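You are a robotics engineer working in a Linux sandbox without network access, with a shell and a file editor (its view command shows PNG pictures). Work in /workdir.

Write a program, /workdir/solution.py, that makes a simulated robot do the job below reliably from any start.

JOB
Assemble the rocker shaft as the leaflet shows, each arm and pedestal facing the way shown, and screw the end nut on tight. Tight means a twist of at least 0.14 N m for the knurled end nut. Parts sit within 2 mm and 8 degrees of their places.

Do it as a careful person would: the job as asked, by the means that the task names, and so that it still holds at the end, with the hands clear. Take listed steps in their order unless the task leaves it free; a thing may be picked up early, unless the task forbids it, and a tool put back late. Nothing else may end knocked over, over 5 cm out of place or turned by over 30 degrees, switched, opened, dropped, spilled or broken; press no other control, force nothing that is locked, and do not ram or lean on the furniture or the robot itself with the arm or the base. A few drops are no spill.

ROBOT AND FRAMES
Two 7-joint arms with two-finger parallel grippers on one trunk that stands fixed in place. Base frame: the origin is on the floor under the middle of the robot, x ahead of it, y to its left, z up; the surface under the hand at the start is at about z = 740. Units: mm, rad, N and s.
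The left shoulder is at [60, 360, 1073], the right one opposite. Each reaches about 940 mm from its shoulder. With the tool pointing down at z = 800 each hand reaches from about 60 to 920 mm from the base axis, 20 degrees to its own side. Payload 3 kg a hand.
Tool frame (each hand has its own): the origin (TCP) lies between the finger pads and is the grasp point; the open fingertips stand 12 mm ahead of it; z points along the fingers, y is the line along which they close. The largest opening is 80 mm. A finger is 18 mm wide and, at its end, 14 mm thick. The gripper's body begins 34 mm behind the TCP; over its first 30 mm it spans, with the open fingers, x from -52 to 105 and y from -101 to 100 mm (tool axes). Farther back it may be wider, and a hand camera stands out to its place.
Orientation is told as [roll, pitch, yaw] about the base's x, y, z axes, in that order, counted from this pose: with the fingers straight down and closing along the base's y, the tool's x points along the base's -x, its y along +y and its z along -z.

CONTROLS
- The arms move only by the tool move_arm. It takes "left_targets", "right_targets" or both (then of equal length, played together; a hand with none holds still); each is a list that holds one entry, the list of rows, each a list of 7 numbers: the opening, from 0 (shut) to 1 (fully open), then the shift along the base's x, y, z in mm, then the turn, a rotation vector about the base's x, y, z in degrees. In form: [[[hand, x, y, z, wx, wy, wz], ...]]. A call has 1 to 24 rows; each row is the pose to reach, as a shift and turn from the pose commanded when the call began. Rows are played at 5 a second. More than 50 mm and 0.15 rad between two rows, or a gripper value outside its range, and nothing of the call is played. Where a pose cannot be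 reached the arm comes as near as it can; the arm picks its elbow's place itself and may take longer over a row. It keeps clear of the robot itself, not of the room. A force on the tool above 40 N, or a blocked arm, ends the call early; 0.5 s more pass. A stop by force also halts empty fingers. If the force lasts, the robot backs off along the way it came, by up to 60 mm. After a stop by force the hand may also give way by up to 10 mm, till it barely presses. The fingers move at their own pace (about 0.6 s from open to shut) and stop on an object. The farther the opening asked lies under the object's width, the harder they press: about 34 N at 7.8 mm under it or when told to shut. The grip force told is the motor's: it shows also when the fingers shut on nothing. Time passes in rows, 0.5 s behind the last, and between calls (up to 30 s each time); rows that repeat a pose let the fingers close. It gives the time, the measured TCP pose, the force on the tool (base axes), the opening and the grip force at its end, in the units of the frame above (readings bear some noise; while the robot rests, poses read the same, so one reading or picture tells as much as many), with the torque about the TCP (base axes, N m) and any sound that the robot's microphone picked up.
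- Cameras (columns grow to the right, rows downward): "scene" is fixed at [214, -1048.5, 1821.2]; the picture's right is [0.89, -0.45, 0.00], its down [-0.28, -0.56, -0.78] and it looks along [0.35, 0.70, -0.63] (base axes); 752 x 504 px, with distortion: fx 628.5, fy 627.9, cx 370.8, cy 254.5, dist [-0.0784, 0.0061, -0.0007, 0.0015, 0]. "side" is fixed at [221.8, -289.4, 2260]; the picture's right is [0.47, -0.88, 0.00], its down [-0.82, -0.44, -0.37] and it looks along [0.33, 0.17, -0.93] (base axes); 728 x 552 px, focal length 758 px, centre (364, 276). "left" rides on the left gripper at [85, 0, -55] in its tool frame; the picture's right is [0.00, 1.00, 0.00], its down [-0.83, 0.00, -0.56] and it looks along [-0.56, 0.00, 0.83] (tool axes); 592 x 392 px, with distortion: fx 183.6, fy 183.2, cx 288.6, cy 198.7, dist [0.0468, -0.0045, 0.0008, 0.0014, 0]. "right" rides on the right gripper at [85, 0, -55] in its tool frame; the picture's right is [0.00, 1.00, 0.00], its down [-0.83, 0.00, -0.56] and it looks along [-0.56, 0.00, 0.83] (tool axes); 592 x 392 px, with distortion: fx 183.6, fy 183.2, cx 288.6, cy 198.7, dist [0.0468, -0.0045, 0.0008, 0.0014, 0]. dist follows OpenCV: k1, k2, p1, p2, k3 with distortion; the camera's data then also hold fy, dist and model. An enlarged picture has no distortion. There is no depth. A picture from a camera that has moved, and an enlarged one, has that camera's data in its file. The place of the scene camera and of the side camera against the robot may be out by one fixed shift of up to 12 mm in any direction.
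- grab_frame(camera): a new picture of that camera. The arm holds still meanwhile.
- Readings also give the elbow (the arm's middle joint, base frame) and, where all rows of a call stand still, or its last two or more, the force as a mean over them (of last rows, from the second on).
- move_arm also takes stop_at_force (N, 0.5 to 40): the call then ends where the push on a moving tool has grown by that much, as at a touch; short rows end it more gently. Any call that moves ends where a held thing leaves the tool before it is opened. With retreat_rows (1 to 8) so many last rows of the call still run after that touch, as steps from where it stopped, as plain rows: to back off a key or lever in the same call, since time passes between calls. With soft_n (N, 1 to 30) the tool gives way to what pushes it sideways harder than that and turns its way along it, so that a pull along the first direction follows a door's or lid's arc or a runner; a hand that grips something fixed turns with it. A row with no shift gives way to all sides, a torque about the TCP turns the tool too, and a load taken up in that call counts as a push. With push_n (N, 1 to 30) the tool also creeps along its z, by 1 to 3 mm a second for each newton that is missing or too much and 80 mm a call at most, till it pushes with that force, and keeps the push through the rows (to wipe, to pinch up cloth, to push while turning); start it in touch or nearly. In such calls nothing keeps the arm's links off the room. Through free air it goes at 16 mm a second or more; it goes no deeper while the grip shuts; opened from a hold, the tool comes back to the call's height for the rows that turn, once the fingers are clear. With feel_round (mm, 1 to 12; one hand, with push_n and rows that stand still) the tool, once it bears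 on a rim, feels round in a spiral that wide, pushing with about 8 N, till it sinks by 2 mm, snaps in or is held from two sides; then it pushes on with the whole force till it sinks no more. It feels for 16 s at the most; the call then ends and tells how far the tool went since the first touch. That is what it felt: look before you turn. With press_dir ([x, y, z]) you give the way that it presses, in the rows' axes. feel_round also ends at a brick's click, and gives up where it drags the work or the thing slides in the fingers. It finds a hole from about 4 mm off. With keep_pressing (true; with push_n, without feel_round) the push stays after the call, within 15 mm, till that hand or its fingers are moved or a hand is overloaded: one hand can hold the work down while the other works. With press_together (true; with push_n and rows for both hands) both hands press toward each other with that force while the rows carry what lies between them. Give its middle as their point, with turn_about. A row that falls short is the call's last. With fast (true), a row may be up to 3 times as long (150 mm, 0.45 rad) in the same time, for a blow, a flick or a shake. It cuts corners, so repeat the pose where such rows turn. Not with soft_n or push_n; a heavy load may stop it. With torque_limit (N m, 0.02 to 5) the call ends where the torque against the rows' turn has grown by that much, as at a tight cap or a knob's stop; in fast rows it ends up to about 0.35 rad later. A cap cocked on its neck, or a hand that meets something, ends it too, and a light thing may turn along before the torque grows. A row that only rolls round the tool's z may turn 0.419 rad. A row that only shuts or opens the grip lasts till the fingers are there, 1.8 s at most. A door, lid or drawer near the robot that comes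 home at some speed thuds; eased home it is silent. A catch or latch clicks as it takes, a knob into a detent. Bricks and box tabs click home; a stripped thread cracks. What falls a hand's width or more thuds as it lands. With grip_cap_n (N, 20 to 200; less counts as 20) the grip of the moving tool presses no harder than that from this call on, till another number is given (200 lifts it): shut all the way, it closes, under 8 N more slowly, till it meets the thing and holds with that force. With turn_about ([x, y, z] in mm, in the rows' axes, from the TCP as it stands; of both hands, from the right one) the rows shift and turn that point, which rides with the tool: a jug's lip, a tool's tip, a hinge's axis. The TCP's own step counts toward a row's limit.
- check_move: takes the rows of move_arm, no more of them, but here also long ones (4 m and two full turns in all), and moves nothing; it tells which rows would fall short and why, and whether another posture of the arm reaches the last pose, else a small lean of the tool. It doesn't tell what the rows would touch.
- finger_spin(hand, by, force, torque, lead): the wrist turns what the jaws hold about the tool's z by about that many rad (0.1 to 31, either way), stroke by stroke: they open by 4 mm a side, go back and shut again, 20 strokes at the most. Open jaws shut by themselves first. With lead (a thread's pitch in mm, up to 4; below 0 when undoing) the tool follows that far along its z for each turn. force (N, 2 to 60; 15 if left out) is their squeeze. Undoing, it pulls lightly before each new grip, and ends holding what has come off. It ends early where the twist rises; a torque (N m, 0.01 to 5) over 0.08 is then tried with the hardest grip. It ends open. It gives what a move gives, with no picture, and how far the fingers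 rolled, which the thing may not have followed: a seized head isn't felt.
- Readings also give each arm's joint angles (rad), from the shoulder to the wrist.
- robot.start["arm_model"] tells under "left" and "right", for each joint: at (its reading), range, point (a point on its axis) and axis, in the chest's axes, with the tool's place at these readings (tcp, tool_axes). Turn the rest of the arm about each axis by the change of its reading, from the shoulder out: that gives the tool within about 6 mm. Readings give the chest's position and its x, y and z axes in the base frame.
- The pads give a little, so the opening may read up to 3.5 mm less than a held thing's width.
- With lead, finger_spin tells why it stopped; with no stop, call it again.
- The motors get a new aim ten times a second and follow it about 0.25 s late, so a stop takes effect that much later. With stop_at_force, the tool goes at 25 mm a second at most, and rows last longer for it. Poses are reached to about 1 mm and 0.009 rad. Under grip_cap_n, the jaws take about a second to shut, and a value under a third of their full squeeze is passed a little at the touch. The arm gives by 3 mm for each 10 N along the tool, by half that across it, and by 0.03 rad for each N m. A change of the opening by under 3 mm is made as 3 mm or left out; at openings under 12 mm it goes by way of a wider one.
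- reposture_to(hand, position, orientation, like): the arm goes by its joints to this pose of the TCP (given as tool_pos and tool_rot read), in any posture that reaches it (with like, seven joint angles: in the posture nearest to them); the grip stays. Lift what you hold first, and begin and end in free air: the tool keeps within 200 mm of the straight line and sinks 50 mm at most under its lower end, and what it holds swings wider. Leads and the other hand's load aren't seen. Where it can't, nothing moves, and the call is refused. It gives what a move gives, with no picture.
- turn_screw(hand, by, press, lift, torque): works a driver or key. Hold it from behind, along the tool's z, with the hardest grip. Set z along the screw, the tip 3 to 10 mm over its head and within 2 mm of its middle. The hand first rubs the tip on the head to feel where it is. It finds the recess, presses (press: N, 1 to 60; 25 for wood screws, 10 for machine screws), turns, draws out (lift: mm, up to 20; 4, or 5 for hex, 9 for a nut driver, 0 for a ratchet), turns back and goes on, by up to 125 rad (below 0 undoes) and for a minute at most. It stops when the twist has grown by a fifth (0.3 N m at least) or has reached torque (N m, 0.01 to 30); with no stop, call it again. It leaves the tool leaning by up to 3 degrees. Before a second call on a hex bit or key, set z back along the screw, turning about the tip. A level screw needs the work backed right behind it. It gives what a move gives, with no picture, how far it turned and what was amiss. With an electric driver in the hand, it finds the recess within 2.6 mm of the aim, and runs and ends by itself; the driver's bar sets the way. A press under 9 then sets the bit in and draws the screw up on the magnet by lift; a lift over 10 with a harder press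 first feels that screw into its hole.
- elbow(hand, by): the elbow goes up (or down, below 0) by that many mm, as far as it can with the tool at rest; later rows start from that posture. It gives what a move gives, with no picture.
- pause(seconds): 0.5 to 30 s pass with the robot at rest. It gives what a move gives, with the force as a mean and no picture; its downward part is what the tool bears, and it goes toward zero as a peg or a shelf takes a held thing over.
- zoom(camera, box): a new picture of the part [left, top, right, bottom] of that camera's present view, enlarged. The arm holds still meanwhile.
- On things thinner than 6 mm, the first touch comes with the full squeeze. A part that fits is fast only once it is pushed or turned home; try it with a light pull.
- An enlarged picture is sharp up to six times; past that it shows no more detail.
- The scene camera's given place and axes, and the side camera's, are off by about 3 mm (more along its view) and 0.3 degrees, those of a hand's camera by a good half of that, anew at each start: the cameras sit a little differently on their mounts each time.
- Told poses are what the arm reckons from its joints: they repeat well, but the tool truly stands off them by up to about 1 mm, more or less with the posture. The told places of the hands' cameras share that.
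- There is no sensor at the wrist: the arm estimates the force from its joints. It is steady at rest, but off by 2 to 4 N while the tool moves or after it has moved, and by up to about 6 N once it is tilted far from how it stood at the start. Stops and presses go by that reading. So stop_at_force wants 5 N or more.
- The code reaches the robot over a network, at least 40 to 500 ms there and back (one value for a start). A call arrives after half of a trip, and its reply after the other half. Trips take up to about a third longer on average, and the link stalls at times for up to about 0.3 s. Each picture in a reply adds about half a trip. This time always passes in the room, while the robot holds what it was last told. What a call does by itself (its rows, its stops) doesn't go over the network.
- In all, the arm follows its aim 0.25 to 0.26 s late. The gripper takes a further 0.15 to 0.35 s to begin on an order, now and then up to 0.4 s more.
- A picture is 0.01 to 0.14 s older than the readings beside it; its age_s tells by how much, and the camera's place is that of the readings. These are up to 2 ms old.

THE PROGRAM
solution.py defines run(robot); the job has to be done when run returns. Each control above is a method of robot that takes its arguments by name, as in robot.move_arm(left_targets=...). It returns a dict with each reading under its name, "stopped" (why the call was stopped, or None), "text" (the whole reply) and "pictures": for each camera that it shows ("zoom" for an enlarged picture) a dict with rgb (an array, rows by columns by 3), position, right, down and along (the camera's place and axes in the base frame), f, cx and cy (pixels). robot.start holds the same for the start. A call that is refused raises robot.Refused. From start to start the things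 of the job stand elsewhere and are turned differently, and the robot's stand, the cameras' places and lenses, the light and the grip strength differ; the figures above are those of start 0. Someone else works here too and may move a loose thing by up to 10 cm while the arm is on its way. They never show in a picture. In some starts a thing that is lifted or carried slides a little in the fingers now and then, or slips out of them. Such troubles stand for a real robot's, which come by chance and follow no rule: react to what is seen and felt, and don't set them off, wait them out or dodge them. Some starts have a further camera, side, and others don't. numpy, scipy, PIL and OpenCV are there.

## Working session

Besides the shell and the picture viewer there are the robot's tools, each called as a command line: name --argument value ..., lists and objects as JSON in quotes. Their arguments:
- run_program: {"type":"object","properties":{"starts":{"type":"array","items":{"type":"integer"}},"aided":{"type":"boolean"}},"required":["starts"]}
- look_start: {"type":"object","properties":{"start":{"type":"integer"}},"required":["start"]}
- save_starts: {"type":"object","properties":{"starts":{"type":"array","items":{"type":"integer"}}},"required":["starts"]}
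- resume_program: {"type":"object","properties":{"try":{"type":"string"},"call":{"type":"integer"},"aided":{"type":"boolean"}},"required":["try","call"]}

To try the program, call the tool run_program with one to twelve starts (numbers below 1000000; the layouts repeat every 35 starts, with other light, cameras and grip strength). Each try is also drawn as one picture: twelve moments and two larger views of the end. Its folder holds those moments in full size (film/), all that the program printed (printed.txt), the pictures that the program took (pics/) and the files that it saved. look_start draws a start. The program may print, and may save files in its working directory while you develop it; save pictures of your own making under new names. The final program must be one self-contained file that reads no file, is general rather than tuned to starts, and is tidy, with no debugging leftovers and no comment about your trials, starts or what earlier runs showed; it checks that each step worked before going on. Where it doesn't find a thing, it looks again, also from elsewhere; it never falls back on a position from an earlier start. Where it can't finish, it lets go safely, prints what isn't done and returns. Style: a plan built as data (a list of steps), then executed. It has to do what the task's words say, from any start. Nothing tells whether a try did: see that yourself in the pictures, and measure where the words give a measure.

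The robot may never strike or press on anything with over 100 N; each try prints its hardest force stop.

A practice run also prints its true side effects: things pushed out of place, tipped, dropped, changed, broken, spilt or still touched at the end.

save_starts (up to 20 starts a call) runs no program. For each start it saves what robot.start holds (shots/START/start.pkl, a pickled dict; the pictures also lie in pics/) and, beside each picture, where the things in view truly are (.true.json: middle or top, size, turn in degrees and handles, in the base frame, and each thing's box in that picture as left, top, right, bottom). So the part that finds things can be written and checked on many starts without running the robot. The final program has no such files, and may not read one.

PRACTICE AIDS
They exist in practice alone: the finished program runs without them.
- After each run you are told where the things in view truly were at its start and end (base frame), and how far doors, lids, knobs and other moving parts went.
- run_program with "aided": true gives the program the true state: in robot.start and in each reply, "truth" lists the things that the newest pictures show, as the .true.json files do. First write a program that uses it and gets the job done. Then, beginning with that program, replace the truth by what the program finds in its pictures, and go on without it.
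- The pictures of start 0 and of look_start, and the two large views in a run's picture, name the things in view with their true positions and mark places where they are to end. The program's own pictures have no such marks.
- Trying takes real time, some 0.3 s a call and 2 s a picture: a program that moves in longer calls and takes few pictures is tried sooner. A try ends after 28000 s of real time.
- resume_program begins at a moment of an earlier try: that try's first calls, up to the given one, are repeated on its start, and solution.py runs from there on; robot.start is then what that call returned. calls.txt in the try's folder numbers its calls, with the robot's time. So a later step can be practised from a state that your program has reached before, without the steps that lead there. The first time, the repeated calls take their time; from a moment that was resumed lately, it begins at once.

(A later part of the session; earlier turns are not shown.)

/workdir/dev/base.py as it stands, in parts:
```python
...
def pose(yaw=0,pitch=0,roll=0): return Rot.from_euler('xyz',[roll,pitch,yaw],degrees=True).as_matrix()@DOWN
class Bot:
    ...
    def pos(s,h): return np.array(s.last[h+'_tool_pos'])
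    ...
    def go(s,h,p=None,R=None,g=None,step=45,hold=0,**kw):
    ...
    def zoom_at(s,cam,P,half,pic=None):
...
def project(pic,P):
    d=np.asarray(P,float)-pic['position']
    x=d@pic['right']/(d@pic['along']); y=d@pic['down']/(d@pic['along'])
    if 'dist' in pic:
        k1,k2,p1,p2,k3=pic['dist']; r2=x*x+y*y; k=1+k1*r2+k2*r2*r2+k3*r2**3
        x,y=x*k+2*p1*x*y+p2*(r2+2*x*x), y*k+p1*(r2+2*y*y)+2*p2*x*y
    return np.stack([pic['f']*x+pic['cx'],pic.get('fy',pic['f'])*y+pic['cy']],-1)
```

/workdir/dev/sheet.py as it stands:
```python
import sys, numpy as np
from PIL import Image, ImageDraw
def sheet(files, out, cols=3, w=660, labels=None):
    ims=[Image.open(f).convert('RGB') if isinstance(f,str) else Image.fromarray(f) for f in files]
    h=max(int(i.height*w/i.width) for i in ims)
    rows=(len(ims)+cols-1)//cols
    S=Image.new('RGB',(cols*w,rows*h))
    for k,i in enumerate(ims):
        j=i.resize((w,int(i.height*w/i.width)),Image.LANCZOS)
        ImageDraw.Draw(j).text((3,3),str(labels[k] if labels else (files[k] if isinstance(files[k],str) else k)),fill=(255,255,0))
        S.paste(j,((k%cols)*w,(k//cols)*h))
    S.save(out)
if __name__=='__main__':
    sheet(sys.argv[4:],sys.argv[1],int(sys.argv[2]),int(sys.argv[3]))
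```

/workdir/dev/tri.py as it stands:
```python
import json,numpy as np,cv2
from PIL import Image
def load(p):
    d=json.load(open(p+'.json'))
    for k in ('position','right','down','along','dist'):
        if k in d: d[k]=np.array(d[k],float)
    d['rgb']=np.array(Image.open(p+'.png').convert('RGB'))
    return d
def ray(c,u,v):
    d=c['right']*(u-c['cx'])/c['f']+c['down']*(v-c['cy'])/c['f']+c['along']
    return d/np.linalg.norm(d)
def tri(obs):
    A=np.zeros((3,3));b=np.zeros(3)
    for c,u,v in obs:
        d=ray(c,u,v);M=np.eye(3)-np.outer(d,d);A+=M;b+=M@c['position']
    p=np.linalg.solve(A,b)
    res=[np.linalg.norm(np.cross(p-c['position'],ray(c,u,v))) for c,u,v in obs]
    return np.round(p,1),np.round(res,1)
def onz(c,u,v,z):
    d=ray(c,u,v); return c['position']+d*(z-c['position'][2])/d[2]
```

View /workdir/dev/a.png

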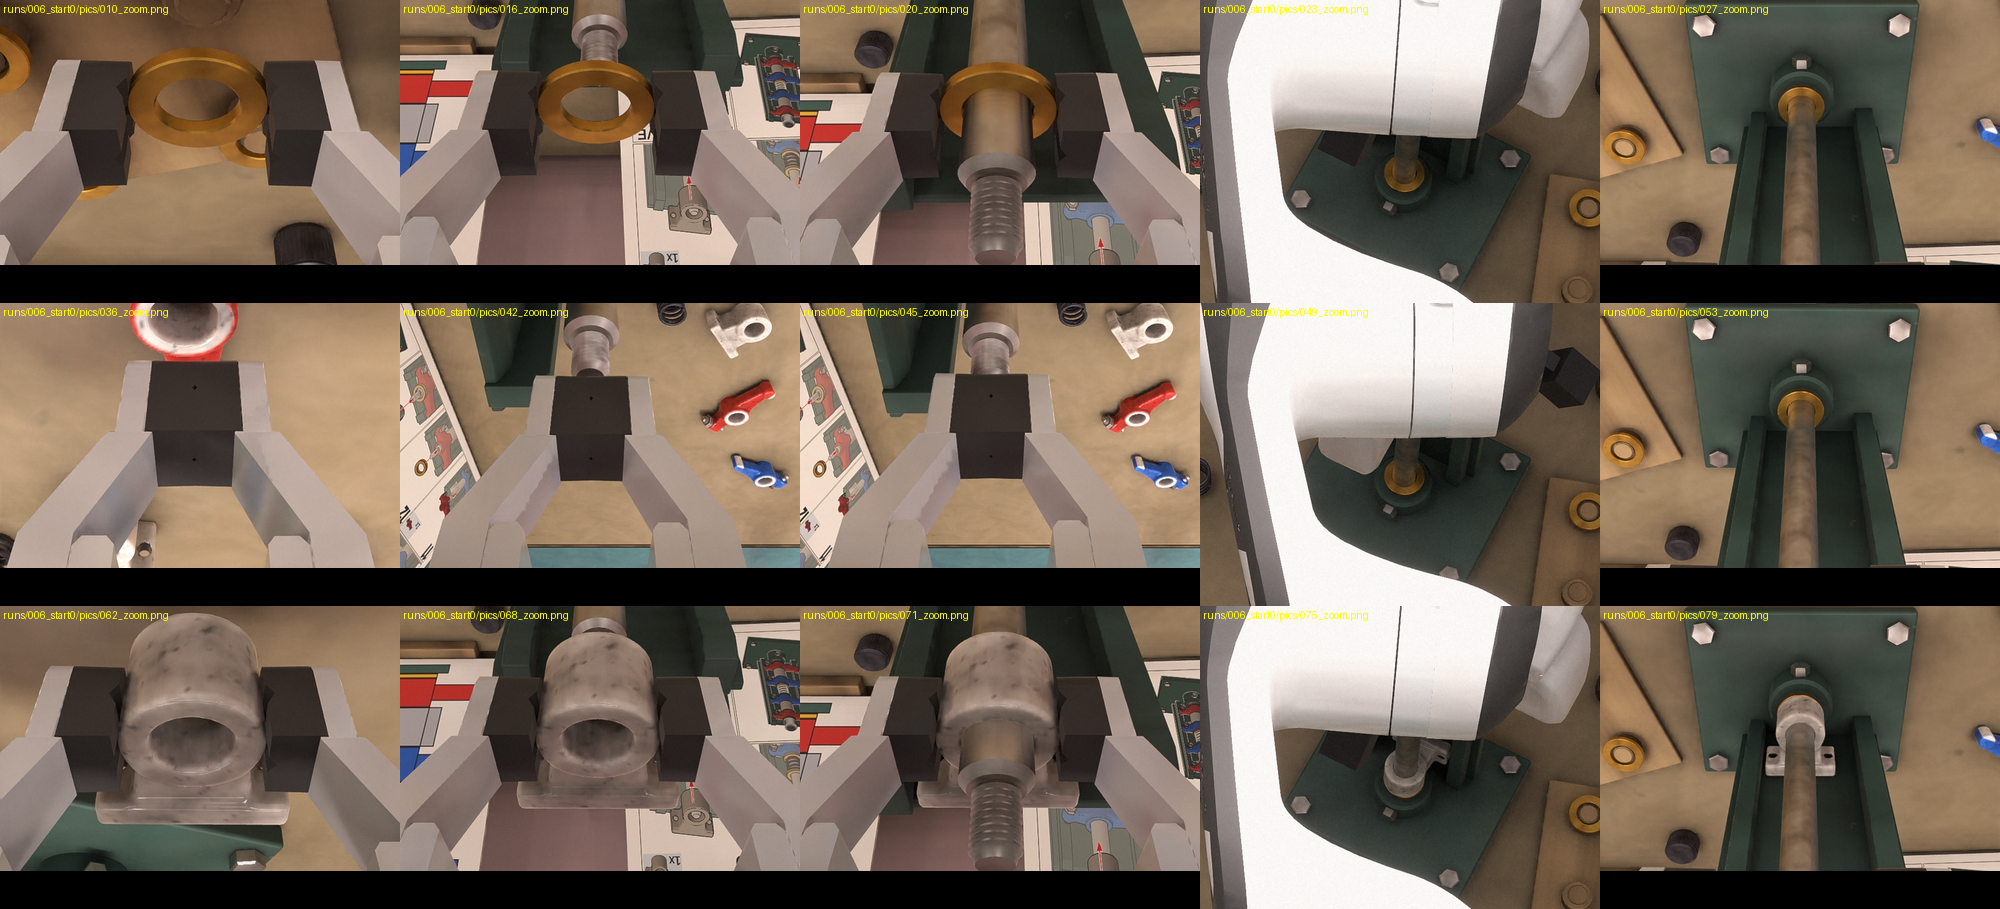

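```bash
cd /workdir; python3 - <<'E'
import sys; sys.path.insert(0,'dev')
from tri import *
P='runs/003_start0/pics/%03d_zoom'
C={i:load(P%i) for i in (1,2,5,6)}
def s(i,x,y): return (C[i],(x%900)*728/900,y*728/900)
def c(i,x,y): return (C[i],(x%900)*752/900,y*752/900)
print('L top left',tri([s(1,141,15),c(5,374,44)]))
print('L top right',tri([s(1,790,265),c(5,690,274)]))
print('L bot right',tri([s(1,652,677),c(6,1027,252)]))
print('L bot left',onz(*c(5,221,343),740), onz(*c(6,1027,252),740),onz(*s(1,652,677),740))
print('R top left',tri([s(2,1109,28),c(6,1249,17)]))
print('R top right',tri([s(2,1768,313),c(6,1582,278)]))
print('R bot left',tri([s(2,954,417),c(6,1108,300)]))
print('R bot right',tri([s(2,1512,677),c(6,1376,589)]))
print('R ledge left',tri([s(2,992,457),c(6,1117,333)]))
print('R ledge right',tri([s(2,1452,670),c(6,1338,573)]))
E
python3 - <<'E'
import pickle,json,numpy as np
for s in (1,2):
    d=pickle.load(open(f'/workdir/shots/{s}/start.pkl','rb'))
    print(d['arm_model']['right']['range'],d['left_tool_rot'],d['chest position'])
# chest / start rotation spread
for s in range(35):
    d=pickle.load(open(f'/workdir/shots/{s}/start.pkl','rb'))
    print(s,np.round(d['left_joint angles'],1),np.round(d['right_joint angles'],1),np.round(d['left_tool_rot'],2),np.round(d['right_tool_rot'],2)) if s%6==3 else None
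E
```

```text
L top left (array([1061.7,  354.2, 1017.7]), array([0., 0.]))
L top right (array([1084. ,  -61.6, 1016.8]), array([0.2, 0.2]))
L bot right (array([935.1, -70.2, 759.9]), array([0.3, 0.3]))
L bot left [926.34443635 374.19672714 740.        ] [948.39862388 -51.89367431 740.        ] [944.90579254 -67.37811569 740.        ]
R top left (array([1065.2, -165.6, 1045. ]), array([1.3, 1.3]))
R top right (array([1067.1, -524.3, 1044.9]), array([1.4, 1.4]))
R bot left (array([ 960.5, -166.9,  768.5]), array([0.8, 0.8]))
R bot right (array([ 962.3, -524.5,  766.5]), array([1.3, 1.3]))
R ledge left (array([ 951.6, -197.5,  757.8]), array([1.5, 1.5]))
R ledge right (array([ 955.1, -493.5,  754.6]), array([1.8, 1.8]))
[[-2.86234, 2.86234], [-1.72788, 1.72788], [-2.86234, 2.86234], [0.10472, 3.03687], [-2.86234, 2.86234], [-0.57596, 3.12414], [-3.64774, 2.07694]] [0.0, 0.0, 0.0] [-0.0, 0.2, 1072.9]
[[-2.86234, 2.86234], [-1.72788, 1.72788], [-2.86234, 2.86234], [0.10472, 3.03687], [-2.86234, 2.86234], [-0.57596, 3.12414], [-3.64774, 2.07694]] [0.0, 0.0, 0.0] [0.0, 0.0, 1072.8]
3 [ 0.3  0.2  0.1  1.7 -0.   1.2  0.4] [ 0.1 -0.3  0.1  2.   0.   1.4  0.2] [ 0. -0.  0.] [0. 0. 0.]
9 [0.3 0.  0.1 1.9 0.  1.3 0.4] [-0.  -0.4 -0.   2.2 -0.   1.3 -0. ] [0. 0. 0.] [ 0. -0.  0.]
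15 [ 0.2 -0.3  0.2  2.   0.   1.4  0.4] [ 0.1 -0.3  0.1  2.1  0.   1.3  0.2] [0. 0. 0.] [0. 0. 0.]
21 [ 0.4 -0.1  0.1  2.1  0.   1.2  0.4] [ 0.1 -0.1  0.1  2.   0.   1.2  0.2] [ 0. -0.  0.] [0. 0. 0.]
27 [-0.5 -0.4 -0.   2.3 -0.   1.2 -0.5] [ 0.  -0.3 -0.   2.3 -0.   1.2  0. ] [ 0.  0. -0.] [0. 0. 0.]
33 [ 0.1 -0.4  0.1  2.3  0.   1.3  0.1] [ 0.2 -0.   0.1  1.8  0.   1.4  0.2] [0. 0. 0.] [ 0. -0. -0.]
```

```bash
cd /workdir; cat > dev/e4.py <<'E'
def run(robot):
    b=Bot(robot); S=robot.start['pictures']
    def rep(h,p,rpy,like=None):
        t=time.time()
        try:
            b.last=robot.reposture_to(hand=h,position=list(map(float,p)),orientation=list(map(float,np.radians(rpy))),**({'like':like} if like else {}))
            print('rep',b.pos(h),np.round(np.degrees(b.last[h+'_tool_rot']),1),b.last[h+'_joint angles'],b.last['t'],b.last['stopped'],'real %.1f'%(time.time()-t),[l for l in b.last['text'].split('\n') if not l.startswith(('left_','right_','chest','t:'))])
        except robot.Refused as e: print('refused',e)
    def q(h): print('   q',b.last[h+'_joint angles'],b.last[h+'_elbow'],[l for l in b.last['text'].split('\n') if not l.startswith(('left_','right_','chest','t:'))])
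    h='right'
    b.go('left',[450,520,1100],pose(0)); q('left')
    rep(h,[600,-400,900],[0,0,0])
    rep(h,[600,-400,900],[0,0,170])
    rep(h,[600,-400,900],[0,0,-60],[0.6,0.5,-0.7,2.0,0.4,0.8,-1.2])
    for k in range(3):
        b.go(h,[600,-400,850]); q(h)
        b.go(h,[600,-400,900]); q(h)
    b.go(h,[600,-200,900]); q(h)
    b.go(h,[600,-400,900],pose(0)); q(h)
    b.go(h,[600,-400,900],pose(180-10)); q(h)
    b.go(h,[700,-500,900],pose(170,35)); q(h)
    for x in (800,850,880,900,915,930,945,960):
        r=b.go(h,[x,-500,800 ],pose(170,42),hold=1); q(h)
        break
    print(robot.check_move(right_targets=[[[1,50,0,0,0,0,0],[1,80,0,0,0,0,0],[1,100,0,0,0,0,0],[1,110,0,0,0,0,0],[1,120,0,0,0,0,0],[1,130,0,0,0,0,0],[1,140,0,0,0,0,0],[1,150,0,0,0,0,0],[1,170,0,0,0,0,0]]]))
    b.zoom_at('side',b.pos(h)+[-100,0,100],120,S['side'])
    b.zoom_at('scene',b.pos(h)+[-100,0,100],130,S['scene'])
    b.go(h,[650,-300,1000],pose(170)); q(h)
    b.go(h,[650,-300,1000],pose(90)); q(h)
    for x in (780,820,840,850,860,865,870,880):
        b.go(h,[x,-330,900],pose(90),hold=1); q(h)
    b.go(h,[650,-300,1000],pose(0)); q(h)
    print(robot.check_move(right_targets=[[[1,0,0,0,0,0,-170]]]))
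    print(robot.check_move(right_targets=[[[1,-200,800,100,0,0,0]]]))
E
cat dev/base.py dev/e4.py > solution.py
```

```text
(no output)
```

run_program --starts '[0]' --aided true

```text
start 0: the program ran to its end; ended at 63 s after 31 calls; force stops 0; side effects: none; picture: runs/007_start0/film.png
truly, at the start (base frame, mm): shaft washer middle [834.0, -264.0, 756.0], turned -80.0 degrees; red rocker arm middle [630.0, 185.0, 749.0], turned 54.0 degrees; shaft pedestal middle [648.0, 74.0, 751.0], turned -56.0 degrees; blue rocker arm middle [583.0, 309.0, 749.0], turned 149.0 degrees; shaft washer middle [814.0, -203.0, 756.0], turned -69.0 degrees; spacer spring middle [710.0, 53.0, 752.0], turned 49.0 degrees; shaft washer middle [777.0, -282.0, 756.0], turned -72.0 degrees; blue rocker arm middle [821.0, 79.0, 749.0], turned 70.0 degrees; shaft pedestal middle [613.0, -93.0, 751.0], turned -67.0 degrees; red rocker arm middle [536.0, 35.0, 749.0], turned -141.0 degrees; shaft washer middle [757.0, -222.0, 756.0], turned -78.0 degrees; knurled end nut middle [914.0, -177.0, 749.0], turned 140.0 degrees
truly, at the end (base frame, mm): shaft washer middle [834.0, -264.0, 756.0], turned -80.0 degrees; red rocker arm middle [630.0, 185.0, 749.0], turned 54.0 degrees; shaft pedestal middle [648.0, 74.0, 751.0], turned -56.0 degrees; blue rocker arm middle [583.0, 309.0, 749.0], turned 149.0 degrees; shaft washer middle [814.0, -203.0, 756.0], turned -69.0 degrees; spacer spring middle [710.0, 53.0, 752.0], turned 49.0 degrees; shaft washer middle [777.0, -282.0, 756.0], turned -72.0 degrees; blue rocker arm middle [821.0, 79.0, 749.0], turned 70.0 degrees; shaft pedestal middle [613.0, -93.0, 751.0], turned -67.0 degrees; red rocker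 arm middle [536.0, 35.0, 749.0], turned -141.0 degrees; shaft washer middle [757.0, -222.0, 756.0], turned -78.0 degrees; knurled end nut middle [914.0, -177.0, 749.0], turned 140.0 degrees; washer rack middle [796.0, -243.0, 749.0], turned -72.0 degrees
 nut', 'centre': [914.0, -177.0, 749.0], 'size': [26.0, 26.0, 18.0], 'yaw': 140.0, 'tilt': 0, 'foot_top_z': [740.0, 758.0]}, {'name': 'washer rack', 'centre': [796.0, -243.0, 749.0], 'size': [124.0, 112.0, 18.0], 'yaw': -72.0, 'tilt': 0, 'foot_top_z': [740.0, 757.0]}], 'pictures': {}}
{'stopped': None, 'text': 'right hand would fall short: row 1 (row 1: the arm is stretched; short by 231.0 mm and 0.0 rad; no clear posture reaches the last pose from here)', 'right hand would fall short': 'row 1 (row 1: the arm is stretched; short by 231.0 mm and 0.0 rad; no clear posture reaches the last pose from here)', 'truth': [{'name': 'shaft washer', 'centre': [834.0, -264.0, 756.0], 'size': [28.0, 28.0, 3.0], 'yaw': -80.0, 'tilt': 0, 'foot_top_z': [755.0, 758.0]}, {'name': 'red rocker arm', 'centre': [630.0, 185.0, 749.0], 'size': [80.0, 30.0, 18.0], 'yaw': 54.0, 'tilt': 0, 'foot_top_z': [740.0, 758.0]}, {'name': 'shaft pedestal', 'centre': [648.0, 74.0, 751.0], 'size': [42.0, 44.0, 22.0], 'yaw': -56.0, 'tilt': 0, 'foot_top_z': [740.0, 762.0]}, {'name': 'blue rocker arm', 'centre': [583.0, 309.0, 749.0], 'size': [80.0, 30.0, 18.0], 'yaw': 149.0, 'tilt': 0, 'foot_top_z': [740.0, 758.0]}, {'name': 'shaft washer', 'centre': [814.0, -203.0, 756.0], 'size': [28.0, 28.0, 3.0], 'yaw': -69.0, 'tilt': 0, 'foot_top_z': [755.0, 758.0]}, {'name': 'spacer spring', 'centre': [710.0, 53.0, 752.0], 'size': [23.0, 23.0, 24.0], 'yaw': 49.0, 'tilt': 0, 'foot_top_z': [740.0, 764.0]}, {'name': 'shaft washer', 'centre': [777.0, -282.0, 756.0], 'size':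 [28.0, 28.0, 3.0], 'yaw': -72.0, 'tilt': 0, 'foot_top_z': [755.0, 758.0]}, {'name': 'blue rocker arm', 'centre': [821.0, 79.0, 749.0], 'size': [80.0, 30.0, 18.0], 'yaw': 70.0, 'tilt': 0, 'foot_top_z': [740.0, 758.0]}, {'name': 'shaft pedestal', 'centre': [613.0, -93.0, 751.0], 'size': [42.0, 44.0, 22.0], 'yaw': -67.0, 'tilt': 0, 'foot_top_z': [740.0, 762.0]}, {'name': 'red rocker arm', 'centre': [536.0, 35.0, 749.0], 'size': [80.0, 30.0, 18.0], 'yaw': -141.0, 'tilt': 0, 'foot_top_z': [740.0, 758.0]}, {'name': 'shaft washer', 'centre': [757.0, -222.0, 756.0], 'size': [28.0, 28.0, 3.0], 'yaw': -78.0, 'tilt': 0, 'foot_top_z': [755.0, 758.0]}, {'name': 'knurled end nut', 'centre': [914.0, -177.0, 749.0], 'size': [26.0, 26.0, 18.0], 'yaw': 140.0, 'tilt': 0, 'foot_top_z': [740.0, 758.0]}, {'name': 'washer rack', 'centre': [796.0, -243.0, 749.0], 'size': [124.0, 112.0, 18.0], 'yaw': -72.0, 'tilt': 0, 'foot_top_z': [740.0, 757.0]}], 'pictures': {}}
```

```bash
cd /workdir; d=$(ls -d runs/* | tail -1); grep -v '^zoom' $d/printed.txt | cut -c1-900 | head -40;  python3 dev/sheet.py dev/a.png 2 800 $d/pics/*zoom.png
```

```text
go left [ 450.  520. 1100.] -> [ 449.2  520.1 1099.9] [-0.2  0.   0. ] F [0.7, 1.0, -0.8] w 80.0 0.0 None [] t 2.7 real 1.3
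   q [-0.061, -0.428, -0.3, 2.416, -0.131, 1.14, -0.281] [-1.1, 381.1, 1393.1] ["left joints allow a turn about the tool's z of: [4.189, -2.618]"]
rep [ 600.7 -399.7  900.2] [0.1 0.2 0.2] [-0.038, 0.237, -0.035, 2.244, 0.016, 0.663, -0.089] 4.8 None real 1.0 []
rep [ 599.9 -399.8  899.5] [-2.0e-01 -1.0e-01  1.7e+02] [-0.817, 0.323, 0.74, 2.239, -0.335, 0.691, -2.808] 9.5 None real 2.3 []
rep [ 599.7 -399.7  899.4] [  0.1   0.1 -59.9] [0.965, 0.471, -1.045, 2.22, 0.606, 0.768, 0.555] 15.1 None real 2.9 []
go right [ 600. -400.  850.] -> [ 600.2 -400.3  850.6] [  0.1   0.1 -59.9] F [-0.5, 0.6, 0.0] w 80.0 0.0 None [] t 16.4 real 0.8
   q [0.852, 0.564, -0.906, 2.21, 0.721, 0.695, 0.48] [248.2, -243.1, 1313.0] ["right joints allow a turn about the tool's z of: [1.745, -5.236]"]
go right [ 600. -400.  900.] -> [ 600.9 -399.6  899.8] [  0.1   0.1 -59.9] F [-1.2, 1.3, -0.1] w 80.0 0.1 None [] t 18.5 real 0.9
   q [0.965, 0.475, -1.045, 2.215, 0.607, 0.77, 0.553] [221.9, -252.1, 1335.0] ["right joints allow a turn about the tool's z of: [1.745, -4.538]"]
go right [ 600. -400.  850.] -> [ 599.1 -399.9  850.2] [  0.1   0.  -59.9] F [0.9, 1.6, 1.0] w 80.0 0.1 None [] t 19.9 real 0.6
   q [0.855, 0.564, -0.908, 2.213, 0.723, 0.693, 0.48] [248.1, -242.9, 1312.8] ["right joints allow a turn about the tool's z of: [1.745, -5.236]"]
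go right [ 600. -400.  900.] -> [ 600.3 -399.9  899.9] [  0.1   0.1 -59.9] F [0.0, 0.6, -0.6] w 80.0 0.1 None [] t 21.3 real 0.8
   q [0.951, 0.461, -1.03, 2.218, 0.588, 0.763, 0.565] [221.0, -255.8, 1337.0] ["right joints allow a turn about the tool's z of: [1.745, -4.538]"]
go right [ 600. -400.  850.] -> [ 600.6 -400.1  850.5] [  0.1   0.1 -59.9] F [-0.9, -0.3, 1.8] w 80.0 0.1 None [] t 22.6 real 0.8
   q [0.853, 0.567, -0.908, 2.208, 0.723, 0.696, 0.48] [249.0, -243.1, 1312.1] ["right joints allow a turn about the tool's z of: [1.745, -5.236]"]
go right [ 600. -400.  900.] -> [ 599.4 -399.7  899.7] [  0.1   0.1 -59.9] F [1.0, 1.4, -0.6] w 80.0 0.1 None [] t 23.8 real 0.6
   q [0.955, 0.459, -1.033, 2.224, 0.588, 0.761, 0.565] [221.2, -256.1, 1337.9] ["right joints allow a turn about the tool's z of: [1.745, -4.538]"]
go right [ 600. -200.  900.] -> [ 599.8 -201.2  900.1] [  0.1   0.1 -59.9] F [0.5, -1.0, 1.2] w 80.0 0.1 None [] t 26.5 real 1.1
   q [1.248, 0.508, -0.984, 2.142, 0.606, 0.796, 0.922] [187.0, -197.9, 1326.9] ["right joints allow a turn about the tool's z of: [1.396, -4.887]"]
go right [ 600. -400.  900.] -> [ 599.5 -399.3  900. ] [ 0.2 -0.1  0.2] F [-0.3, 1.4, -0.6] w 80.0 0.1 None [] t 29.1 real 1.3
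   q [0.794, 0.365, -0.866, 2.236, 0.435, 0.71, -0.38] [219.0, -288.1, 1349.1] ["right joints allow a turn about the tool's z of: [2.793, -3.491]"]
go right [ 600. -400.  900.] -> [ 600.8 -400.8  899.8] [-3.000e-01 -1.000e-01  1.697e+02] F [0.9, 0.6, 0.4] w 80.0 0.1 None [] t 34.4 real 2.2
   q [0.304, 0.257, -0.377, 2.244, 0.162, 0.665, -3.152] [216.0, -342.9, 1359.2] ["right joints allow a turn about the tool's z of: [5.76, -0.524]"]
go right [ 700. -500.  900.] -> [ 700.4 -498.4  900.4] [1.0e-01 3.5e+01 1.7e+02] F [0.1, -1.7, -0.3] w 80.0 0.1 None [] t 37.1 real 1.5
   q [-0.25, 0.457, 0.098, 2.189, 0.363, -0.122, -3.517] [268.1, -405.0, 1320.0] ["right joints allow a turn about the tool's z of: [6.283, -1.571]"]
go right [ 800. -500.  800.] -> [ 799.4 -500.8  800.1] [  0.   42.2 170. ] F [0.1, -0.5, -0.6] w 80.0 0.1 None [] t 39.8 real 1.3
   q [-0.244, 0.922, 0.115, 1.742, 0.262, -0.267, -3.457] [355.0, -423.0, 1198.8] ["right joints allow a turn about the tool's z of: [6.283, -2.269]"]
{'stopped': None, 'text': 'right hand would fall short: row 9 (row 9: the arm is stretched; short by 20.0 mm and 0.0 rad; no clear posture reaches the last pose from here)', 'right hand would fall short': 'row 9 (row 9: the arm is stretched; short by 20.0 mm and 0.0 rad; no clear posture reaches the last pose from here)', 'truth': [{'name': 'shaft washer', 'centre': [834.0, -264.0, 756.0], 'size': [28.0, 28.0, 3.0], 'yaw': -80.0, 'tilt': 0, 'foot_top_z': [755.0, 758.0]}, {'name': 'red rocker arm', 'centre': [630.0, 185.0, 749.0], 'size': [80.0, 30.0, 18.0], 'yaw': 54.0, 'tilt': 0, 'foot_top_z': [740.0, 758.0]}, {'name': 'shaft pedestal', 'centre': [648.0, 74.0, 751.0], 'size': [42.0, 44.0, 22.0], 'yaw': -56.0, 'tilt': 0, 'foot_top_z': [740.0, 762.0]}, {'name': 'blue rocker arm', 'centre':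 [583.0, 309.0, 749.0], 'size': [80.0, 30.0, 18.0], 'yaw': 149.0, 'tilt': 0, 'foot_top_z': [740.0, 75
go right [ 650. -300. 1000.] -> [ 650.1 -300.3 1000. ] [  0.   -0.2 170.1] F [0.2, -1.0, 0.7] w 80.0 0.0 None [] t 44.1 real 1.3
   q [0.262, 0.213, -0.169, 1.986, 0.044, 0.949, -2.897] [205.0, -336.1, 1365.1] ["right joints allow a turn about the tool's z of: [5.061, -0.698]"]
go right [ 650. -300. 1000.] -> [ 649.6 -300.5  999.9] [-0.1 -0.1 89.9] F [1.5, -0.3, 0.6] w 80.0 0.0 None [] t 47.0 real 1.3
   q [0.354, 0.213, -0.265, 1.993, 0.07, 0.942, -1.517] [203.0, -330.1, 1365.0] ["right joints allow a turn about the tool's z of: [3.665, -2.094]"]
go right [ 780. -330.  900.] -> [ 779.9 -329.8  899.4] [ 0.1  0.2 90.1] F [1.4, -0.8, 2.0] w 80.0 0.1 None [] t 49.0 real 1.2
   q [0.241, 0.737, -0.257, 1.454, 0.201, 0.981, -1.637] [327.9, -316.0, 1254.0] ["right joints allow a turn about the tool's z of: [4.014, -2.269]"]
go right [ 820. -330.  900.] -> [ 820.  -329.9  899.1] [ 0.  -0.1 89.8] F [1.2, -0.7, -0.9] w 80.0 0.1 None [] t 50.3 real 0.6
   q [0.194, 0.885, -0.236, 1.187, 0.206, 1.093, -1.621] [354.1, -322.0, 1210.9] ["right joints allow a turn about the tool's z of: [3.84, -2.269]"]
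go right [ 840. -330.  900.] -> [ 840.1 -330.4  900.4] [ 0.  -0.1 89.8] F [-0.8, 0.6, 1.5] w 80.0 0.1 None [] t 51.6 real 0.6
   q [0.164, 0.983, -0.225, 1.005, 0.206, 1.173, -1.611] [365.7, -328.1, 1181.1] ["right joints allow a turn about the tool's z of: [3.84, -2.269]"]
go right [ 850. -330.  900.] -> [ 850.1 -330.1  901.2] [ 0.1  0.3 90.3] F [-1.2, -0.4, -1.3] w 80.0 0.0 None [] t 52.9 real 0.6
   q [0.15, 1.049, -0.222, 0.88, 0.197, 1.232, -1.606] [372.8, -331.0, 1160.9] ["right joints allow a turn about the tool's z of: [3.84, -2.094]"]
```

View /workdir/dev/a.png

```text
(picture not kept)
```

```bash
cd /workdir; d=runs/007_start0; grep -v '^zoom' $d/printed.txt | cut -c1-330 | tail -13; ls dev; cat $d/pics/023_zoom.json; python3 -c "
import importlib
for m in ('torch','sklearn','numba','matplotlib','mujoco','skimage'):
    try: importlib.import_module(m); print(m,'yes')
    except Exception as e: print(m,'no')"
```

```text
   q [0.15, 1.049, -0.222, 0.88, 0.197, 1.232, -1.606] [372.8, -331.0, 1160.9] ["right joints allow a turn about the tool's z of: [3.84, -2.094]"]
go right [ 860. -330.  900.] -> [ 860.1 -329.4  899.4] [-0.1 -0.1 89.8] F [0.6, -0.3, 0.0] w 80.0 0.0 None [] t 54.2 real 0.9
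   q [0.127, 1.133, -0.213, 0.731, 0.202, 1.29, -1.588] [379.9, -337.0, 1134.0] ["right joints allow a turn about the tool's z of: [3.665, -2.094]"]
go right [ 865. -330.  900.] -> [ 865.1 -330.4  900.5] [-0.1  0.  90.3] F [-1.5, 0.5, 2.3] w 80.0 0.0 None [] t 55.6 real 0.6
   q [0.105, 1.216, -0.206, 0.571, 0.199, 1.363, -1.585] [384.0, -343.0, 1107.0] ["right joints allow a turn about the tool's z of: [3.665, -2.094]"]
go right [ 870. -330.  900.] -> [ 866.2 -331.3  899.8] [-0.1  0.  89.8] F [-1.2, 1.0, 0.4] w 80.0 0.1 None [] t 56.7 real 0.6
   q [0.08, 1.312, -0.195, 0.394, 0.19, 1.44, -1.562] [386.0, -349.9, 1076.1] ['right hand out of reach, approached as far as the arm can: row 1 (row 1: the arm is stretched; short by 4.0 mm and 0.0 rad)', "right joints allow a turn about the tool's z of: [3.665, -2.094]"]
go right [ 880. -330.  900.] -> [ 866.7 -330.5  900. ] [-0.2 -0.1 89.8] F [-1.2, -1.1, 0.7] w 80.0 0.0 None [] t 58.0 real 0.6
   q [0.087, 1.285, -0.194, 0.447, 0.188, 1.415, -1.566] [386.0, -347.1, 1084.9] ['right hand out of reach, approached as far as the arm can: row 1 (row 1: the arm is stretched; short by 13.0 mm and 0.0 rad)', "right joints allow a turn about the tool's z of: [3.665, -2.094]"]
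go right [ 650. -300. 1000.] -> [ 650.  -299.6  999.4] [ 0.  -0.1  0. ] F [1.5, 1.0, 0.4] w 80.0 0.1 None [] t 61.5 real 1.8
   q [0.569, 0.232, -0.492, 1.991, 0.134, 0.946, 0.009] [201.8, -315.1, 1363.9] ["right joints allow a turn about the tool's z of: [2.618, -3.665]"]
{'stopped': None, 'text': 'right hand would fall short: row 1 (row 1: joint 2, 7 at its end (1 is at the shoulder); short by 0.0 mm and 0.227 rad; another posture of the arm reaches the last pose)', 'right hand would fall short': 'row 1 (row 1: joint 2, 7 at its end (1 is at the shoulder); short by 0.0 mm and 0.227 rad; another 
{'stopped': None, 'text': 'right hand would fall short: row 1 (row 1: the arm is stretched; short by 231.0 mm and 0.0 rad; no clear posture reaches the last pose from here)', 'right hand would fall short': 'row 1 (row 1: the arm is stretched; short by 231.0 mm and 0.0 rad; no clear posture reaches the last pose from here)', 'tru
a.png
b.png
base.py
e1.py
e2.py
e3.py
e4.py
sheet.py
stands.py
tri.py
{"position": [221.8, -289.4, 2260.0], "right": [0.4714, -0.8819, 0.0], "down": [-0.8195, -0.438, -0.3695], "along": [0.3259, 0.1742, -0.9292], "f": 1741.5, "cx": -107.9, "cy": 21.1, "age_s": 0.101}torch no
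sklearn no
numba no
matplotlib no
mujoco yes
skimage no
```

```bash
mkdir -p /workdir/src && cd /workdir && cat > src/a_base.py <<'E'
"""Assembles the rocker shaft: finds each part, threads it on the shaft and screws the nut on.

Lengths are in mm and poses are 4 x 4 matrices in the base frame. A part's own frame has its
origin in the middle of the bore's lower end and z along the bore; on the shaft its x points
at the guide and its y to the left.
"""
import heapq
import itertools
from dataclasses import dataclass, field

import cv2
import numpy as np
from scipy.spatial.transform import Rotation

TABLE = 740.0
HANDS = ("left", "right")
UP = np.array([0.0, 0.0, 1.0])


# ------------------------------------------------------------------------------------ geometry

def frame(position=(0, 0, 0), yaw=0.0, pitch=0.0, roll=0.0):
    """A pose from a position and angles in degrees."""
    pose = np.eye(4)
    pose[:3, :3] = Rotation.from_euler("xyz", [roll, pitch, yaw], degrees=True).as_matrix()
    pose[:3, 3] = position
    return pose


def tool_frame(position=(0, 0, 0), yaw=0.0, pitch=0.0, roll=0.0):
    """A tool pose. At zero angles the fingers point down; a positive pitch lifts the camera."""
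    return frame(position, yaw, pitch, roll) @ np.diag([-1.0, 1.0, -1.0, 1.0])


def shifted(pose, shift):
    moved = np.array(pose, float)
    moved[..., :3, 3] += shift
    return moved


def apply(pose, points):
    return np.asarray(points, float) @ pose[:3, :3].T + pose[:3, 3]


def inverse(pose):
    return np.linalg.inv(pose)


def nudged(pose, step):
    """The pose after a shift and a turn (a rotation vector in rad), both in its own axes."""
    delta = np.eye(4)
    delta[:3, :3] = Rotation.from_rotvec(step[3:]).as_matrix()
    delta[:3, 3] = step[:3]
    return pose @ delta


def difference(start, end):
    """The step that nudges one pose onto another."""
    delta = inverse(start) @ end
    return np.r_[delta[:3, 3], Rotation.from_matrix(delta[:3, :3]).as_rotvec()]


def heading(pose):
    return float(np.degrees(np.arctan2(pose[1, 0], pose[0, 0])))


def lean(pose):
    """The angle in degrees between a pose's z and the vertical, either way up."""
    return float(np.degrees(np.arccos(min(1.0, abs(pose[2, 2])))))


def wrapped(degrees):
    return (degrees + 180.0) % 360.0 - 180.0


def norm(vectors):
    return np.linalg.norm(vectors, axis=-1)


def unit(vectors):
    return vectors / np.maximum(norm(vectors)[..., None], 1e-9)


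def gap(first, second):
    """The level distance between two poses."""
    return float(norm(first[:2, 3] - second[:2, 3]))

E
cat > src/d_kin.py <<'E'

# ---------------------------------------------------------------------------------- kinematics

class Kinematics:
    """One arm's joints, for many postures at once."""

    def __init__(self, model, chest):
        self.zero = np.array(model["at"])
        self.points = apply(chest, model["point"])
        self.axes = unit(np.array(model["axis"]) @ chest[:3, :3].T)
        self.low, self.high = np.array(model["range"]).T + [[0.06], [-0.06]]
        self.low[3] = 0.56
        self.shoulder = self.points[0]
        self.tool = np.eye(4)
        self.tool[:3, :3] = Rotation.from_matrix(np.transpose(model["tool_axes"])).as_matrix()
        self.tool[:3, 3] = model["tcp"]
        self.tool = chest @ self.tool

    def forward(self, postures):
        """The tool's poses and each joint's point and axis."""
        count = len(postures)
        turn, shift = np.tile(np.eye(3), (count, 1, 1)), np.zeros((count, 3))
        points, axes = np.empty((2, count, 7, 3))
        for joint, (point, axis) in enumerate(zip(self.points, self.axes)):
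            points[:, joint], axes[:, joint] = turn @ point + shift, turn @ axis
            cross = np.cross(np.eye(3), axis)
            angle = (postures[:, joint] - self.zero[joint])[:, None, None]
            turn = turn @ (np.eye(3) + np.sin(angle) * cross + (1 - np.cos(angle)) * (cross @ cross))
            shift = points[:, joint] - turn @ point
        poses = np.tile(np.eye(4), (count, 1, 1))
        poses[:, :3, :3] = turn @ self.tool[:3, :3]
        poses[:, :3, 3] = turn @ self.tool[:3, 3] + shift
        return poses, points, axes

    def solve(self, targets, postures, rounds=12, settle=0.0):
        """Postures near the given ones that reach the targets, and which of them do.

        With settle, the elbow is also drawn to its upright place.
        """
        postures = np.array(postures, float)
        for done in range(rounds + 1):
            poses, points, axes = self.forward(postures)
            turn = targets[:, :3, :3] @ poses[:, :3, :3].transpose(0, 2, 1)
            error = np.c_[(targets - poses)[:, :3, 3] / 300, Rotation.from_matrix(turn).as_rotvec()]
            if done == rounds:
                return postures, norm(error) < 0.004
            swing = np.cross(axes, poses[:, None, :3, 3] - points) / 300
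            jacobian = np.concatenate([swing, axes], 2).transpose(0, 2, 1)
            bias = np.zeros_like(postures)
            if done < rounds - 4:
                bias[:, 2] = -settle * postures[:, 2]
            for _ in range(2):
                rest = error - (jacobian @ bias[..., None])[..., 0]
                square = jacobian @ jacobian.transpose(0, 2, 1) + 2e-4 * np.eye(6)
                step = bias + (jacobian.transpose(0, 2, 1) @ np.linalg.solve(square, rest[..., None]))[..., 0]
                free = ~((postures <= self.low) & (step < 0) | (postures >= self.high) & (step > 0))
                jacobian, bias = jacobian * free[:, None], bias * free
            step *= np.minimum(1, 0.5 / np.maximum(np.abs(step).max(1, keepdims=True), 1e-9))
            postures = np.clip(postures + step, self.low, self.high)

    def natural(self, targets):
        """Elbow-up postures for the targets, and which of them reach."""
        offset = targets[:, :3, 3] - 150 * targets[:, :3, 2] - self.shoulder
        bearing = np.arctan2(offset[:, 1], offset[:, 0])
        yaw = np.arctan2(-targets[:, 0, 1], targets[:, 1, 1])
        sense = np.sign(self.axes[0, 2])
        middle = (self.low[6] + self.high[6]) / 2
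        seeds = np.tile([0.0, 0.6, 0.0, 1.6, 0.0, 0.9, 0.0], (len(targets), 1))
        seeds[:, 0] = sense * bearing
        seeds[:, 6] = (sense * (bearing - yaw) - middle + np.pi) % (2 * np.pi) + middle - np.pi
        return self.solve(targets, np.clip(seeds, self.low, self.high), 22, 0.6)

    def wrist_balls(self, postures):
        """The tool's poses, and balls (x, y, z, radius) that fill the forearm and the wrist."""
        poses, points, axes = self.forward(postures)
        wrist, side = points[:, 5], axes[:, 5]
        back = axes[:, 4] * np.sign(np.sum(axes[:, 4] * (points[:, 3] - wrist), 1))[:, None]
        centres = wrist[:, None] + FOREARM[:, :1] * back[:, None] + FOREARM[:, 1:2] * side[:, None]
        bridge = (wrist + poses[:, :3, 3] - 207 * poses[:, :3, 2]) / 2
        centres = np.concatenate([centres, bridge[:, None]], 1)
        radii = np.broadcast_to(np.r_[FOREARM[:, 2], 50][:, None], centres.shape[:2] + (1,))
        return poses, np.concatenate([centres, radii], 2)


# Balls of the forearm: back from the wrist's axis, along that axis, radius.
FOREARM = np.array([
    (0, 0, 52), (0, 40, 56), (0, 82, 50), (40, 88, 42), (80, 88, 38), (120, 80, 40),
    (160, 55, 50), (200, 25, 58), (240, 0, 60), (290, 0, 62), (340, 0, 66)], float)

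# Balls of the gripper's body, its camera and the last links, in the tool frame.
BODY = np.array(
    [(x, y, -44, 10) for x in (-10, 10) for y in np.linspace(-90, 90, 13)]
    + [(0, y, z, r) for z, r in ((-58, 23), (-80, 26)) for y in np.linspace(-79, 79, 9)]
    + [(0, y, -92, 33) for y in (-25, 0, 25)]
    + [(0, 55, -108, 20), (0, 82, -102, 20), (90, 0, -64, 25), (64, 0, -80, 11), (46, 0, -92, 11)]
    + [(x, -66, -120, 25) for x in (-13, 13)]
    + [(0, 0, z, 48) for z in (-130, -160, -195, -230, -250)], float)

# Balls of one finger, with y counted outward from its pad.
FINGER = np.array(
    [(x, y, z, 2) for x in (-7, 0, 7) for y in (2, 12) for z in (10, 3, -4)]
    + [(x, 10, -13, 7) for x in (-3, 3)] + [(0, 15, -25, 11)], float)


def finger_balls(width):
    outward = FINGER + (0, width / 2, 0, 0)
    return np.r_[outward, outward * (1, -1, 1, 1)]


def placed(balls, poses):
    """Balls given in a frame, for each of that frame's poses."""
    centres = balls[:, :3] @ poses[:, :3, :3].transpose(0, 2, 1) + poses[:, None, :3, 3]
    return np.concatenate([centres, np.broadcast_to(balls[:, 3:], centres.shape[:2] + (1,))], 2)

E
cat > dev/t_kin.py <<'E'
import sys,pickle,time; sys.path.insert(0,'dev')
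exec(open('src/a_base.py').read()+open('src/d_kin.py').read())
from tri import load
from base import project
from sheet import sheet
d=pickle.load(open('shots/0/start.pkl','rb'))
K={h:Kinematics(d['arm_model'][h],frame(d['chest position'])) for h in HANDS}
k=K['right']
def track(q,a,b,n=30):
    q=np.array([q]);
    w=Rotation.from_matrix(b[:3,:3]@a[:3,:3].T).as_rotvec()
    for i in range(1,n+1):
        T=np.eye(4);T[:3,:3]=Rotation.from_rotvec(w*i/n).as_matrix()@a[:3,:3];T[:3,3]=a[:3,3]+(b-a)[:3,3]*i/n
        q,ok=k.solve(T[None],q,4)
    return np.round(q[0],2),ok
tf=tool_frame
print(track([0.794,0.365,-0.866,2.236,0.435,0.71,-0.38],tf((600,-400,900)),tf((600,-400,900),170)),[0.304,0.257,-0.377,2.244,0.162,0.665,-3.152])
print(track([0.304,0.257,-0.377,2.244,0.162,0.665,-3.152],tf((600,-400,900),170),tf((700,-500,900),170,35)),[-0.25,0.457,0.098,2.189,0.363,-0.122,-3.517])
print(track([0.955,0.459,-1.033,2.224,0.588,0.761,0.565],tf((600,-400,900),-60),tf((600,-200,900),-60)),[1.248,0.508,-0.984,2.142,0.606,0.796,0.922])
print(track([0.262,0.213,-0.169,1.986,0.044,0.949,-2.897],tf((650,-300,1000),170),tf((650,-300,1000),90)),[0.354,0.213,-0.265,1.993,0.07,0.942,-1.517])
print(track([0.07,-0.36,0.08,2.332,0.03,1.169,0.131],tf((494.5,-291,1116)),tf((660,-62,1000))),[0.26,0.443,0.237,1.655,-0.117,1.058,0.531])
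rng=np.random.default_rng(0)
T=np.array([tf((rng.uniform(400,800),rng.uniform(-500,0),rng.uniform(750,950)),rng.uniform(-180,180),rng.uniform(0,30)) for i in range(1000)])
t=time.time(); q,ok=k.natural(T); print(time.time()-t,ok.mean(),np.abs(q[ok,2]).mean())
def draw(c,h,q,w=80):
    P,B=K[h].wrist_balls(np.array([q])); B=np.concatenate([B,placed(np.r_[BODY,finger_balls(w)],P)],1)[0]
    m=np.zeros(c['rgb'].shape[:2],np.uint8)
    for b in B:
        u,v=project(c,b[:3]); r=b[3]*c['f']/((b[:3]-c['position'])@c['along'])
        cv2.circle(m,(int(u),int(v)),int(round(r)),255,-1)
    im=c['rgb'].copy(); cv2.drawContours(im,cv2.findContours(m,cv2.RETR_LIST,cv2.CHAIN_APPROX_NONE)[0],-1,(255,0,0),1); return im
q=[-0.244,0.922,0.115,1.742,0.262,-0.267,-3.457]
ims=[draw(load('runs/007_start0/pics/023_zoom'),'right',q),draw(load('runs/007_start0/pics/024_zoom'),'right',q),draw(load('runs/004_start0/pics/008_zoom'),'right',[0.26,0.443,0.237,1.655,-0.117,1.058,0.531])]
d=pickle.load(open('shots/5/start.pkl','rb'));K={h:Kinematics(d['arm_model'][h],frame(d['chest position'])) for h in HANDS}
ims.append(draw(d['pictures']['scene'],'left',d['left_joint angles']))
sheet(ims,'dev/a.png',2,850)
E
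python3 dev/t_kin.py
```

```text
(array([ 0.34,  0.26, -0.41,  2.25,  0.17,  0.66, -3.16]), array([ True])) [0.304, 0.257, -0.377, 2.244, 0.162, 0.665, -3.152]
(array([-0.25,  0.46,  0.11,  2.18,  0.44, -0.12, -3.59]), array([ True])) [-0.25, 0.457, 0.098, 2.189, 0.363, -0.122, -3.517]
(array([ 1.24,  0.5 , -0.97,  2.14,  0.59,  0.79,  0.93]), array([ True])) [1.248, 0.508, -0.984, 2.142, 0.606, 0.796, 0.922]
(array([ 0.38,  0.22, -0.3 ,  1.99,  0.08,  0.95, -1.52]), array([ True])) [0.354, 0.213, -0.265, 1.993, 0.07, 0.942, -1.517]
(array([ 0.26,  0.44,  0.24,  1.65, -0.11,  1.06,  0.53]), array([ True])) [0.26, 0.443, 0.237, 1.655, -0.117, 1.058, 0.531]
0.09042978286743164 0.985 0.05753047407753995
```

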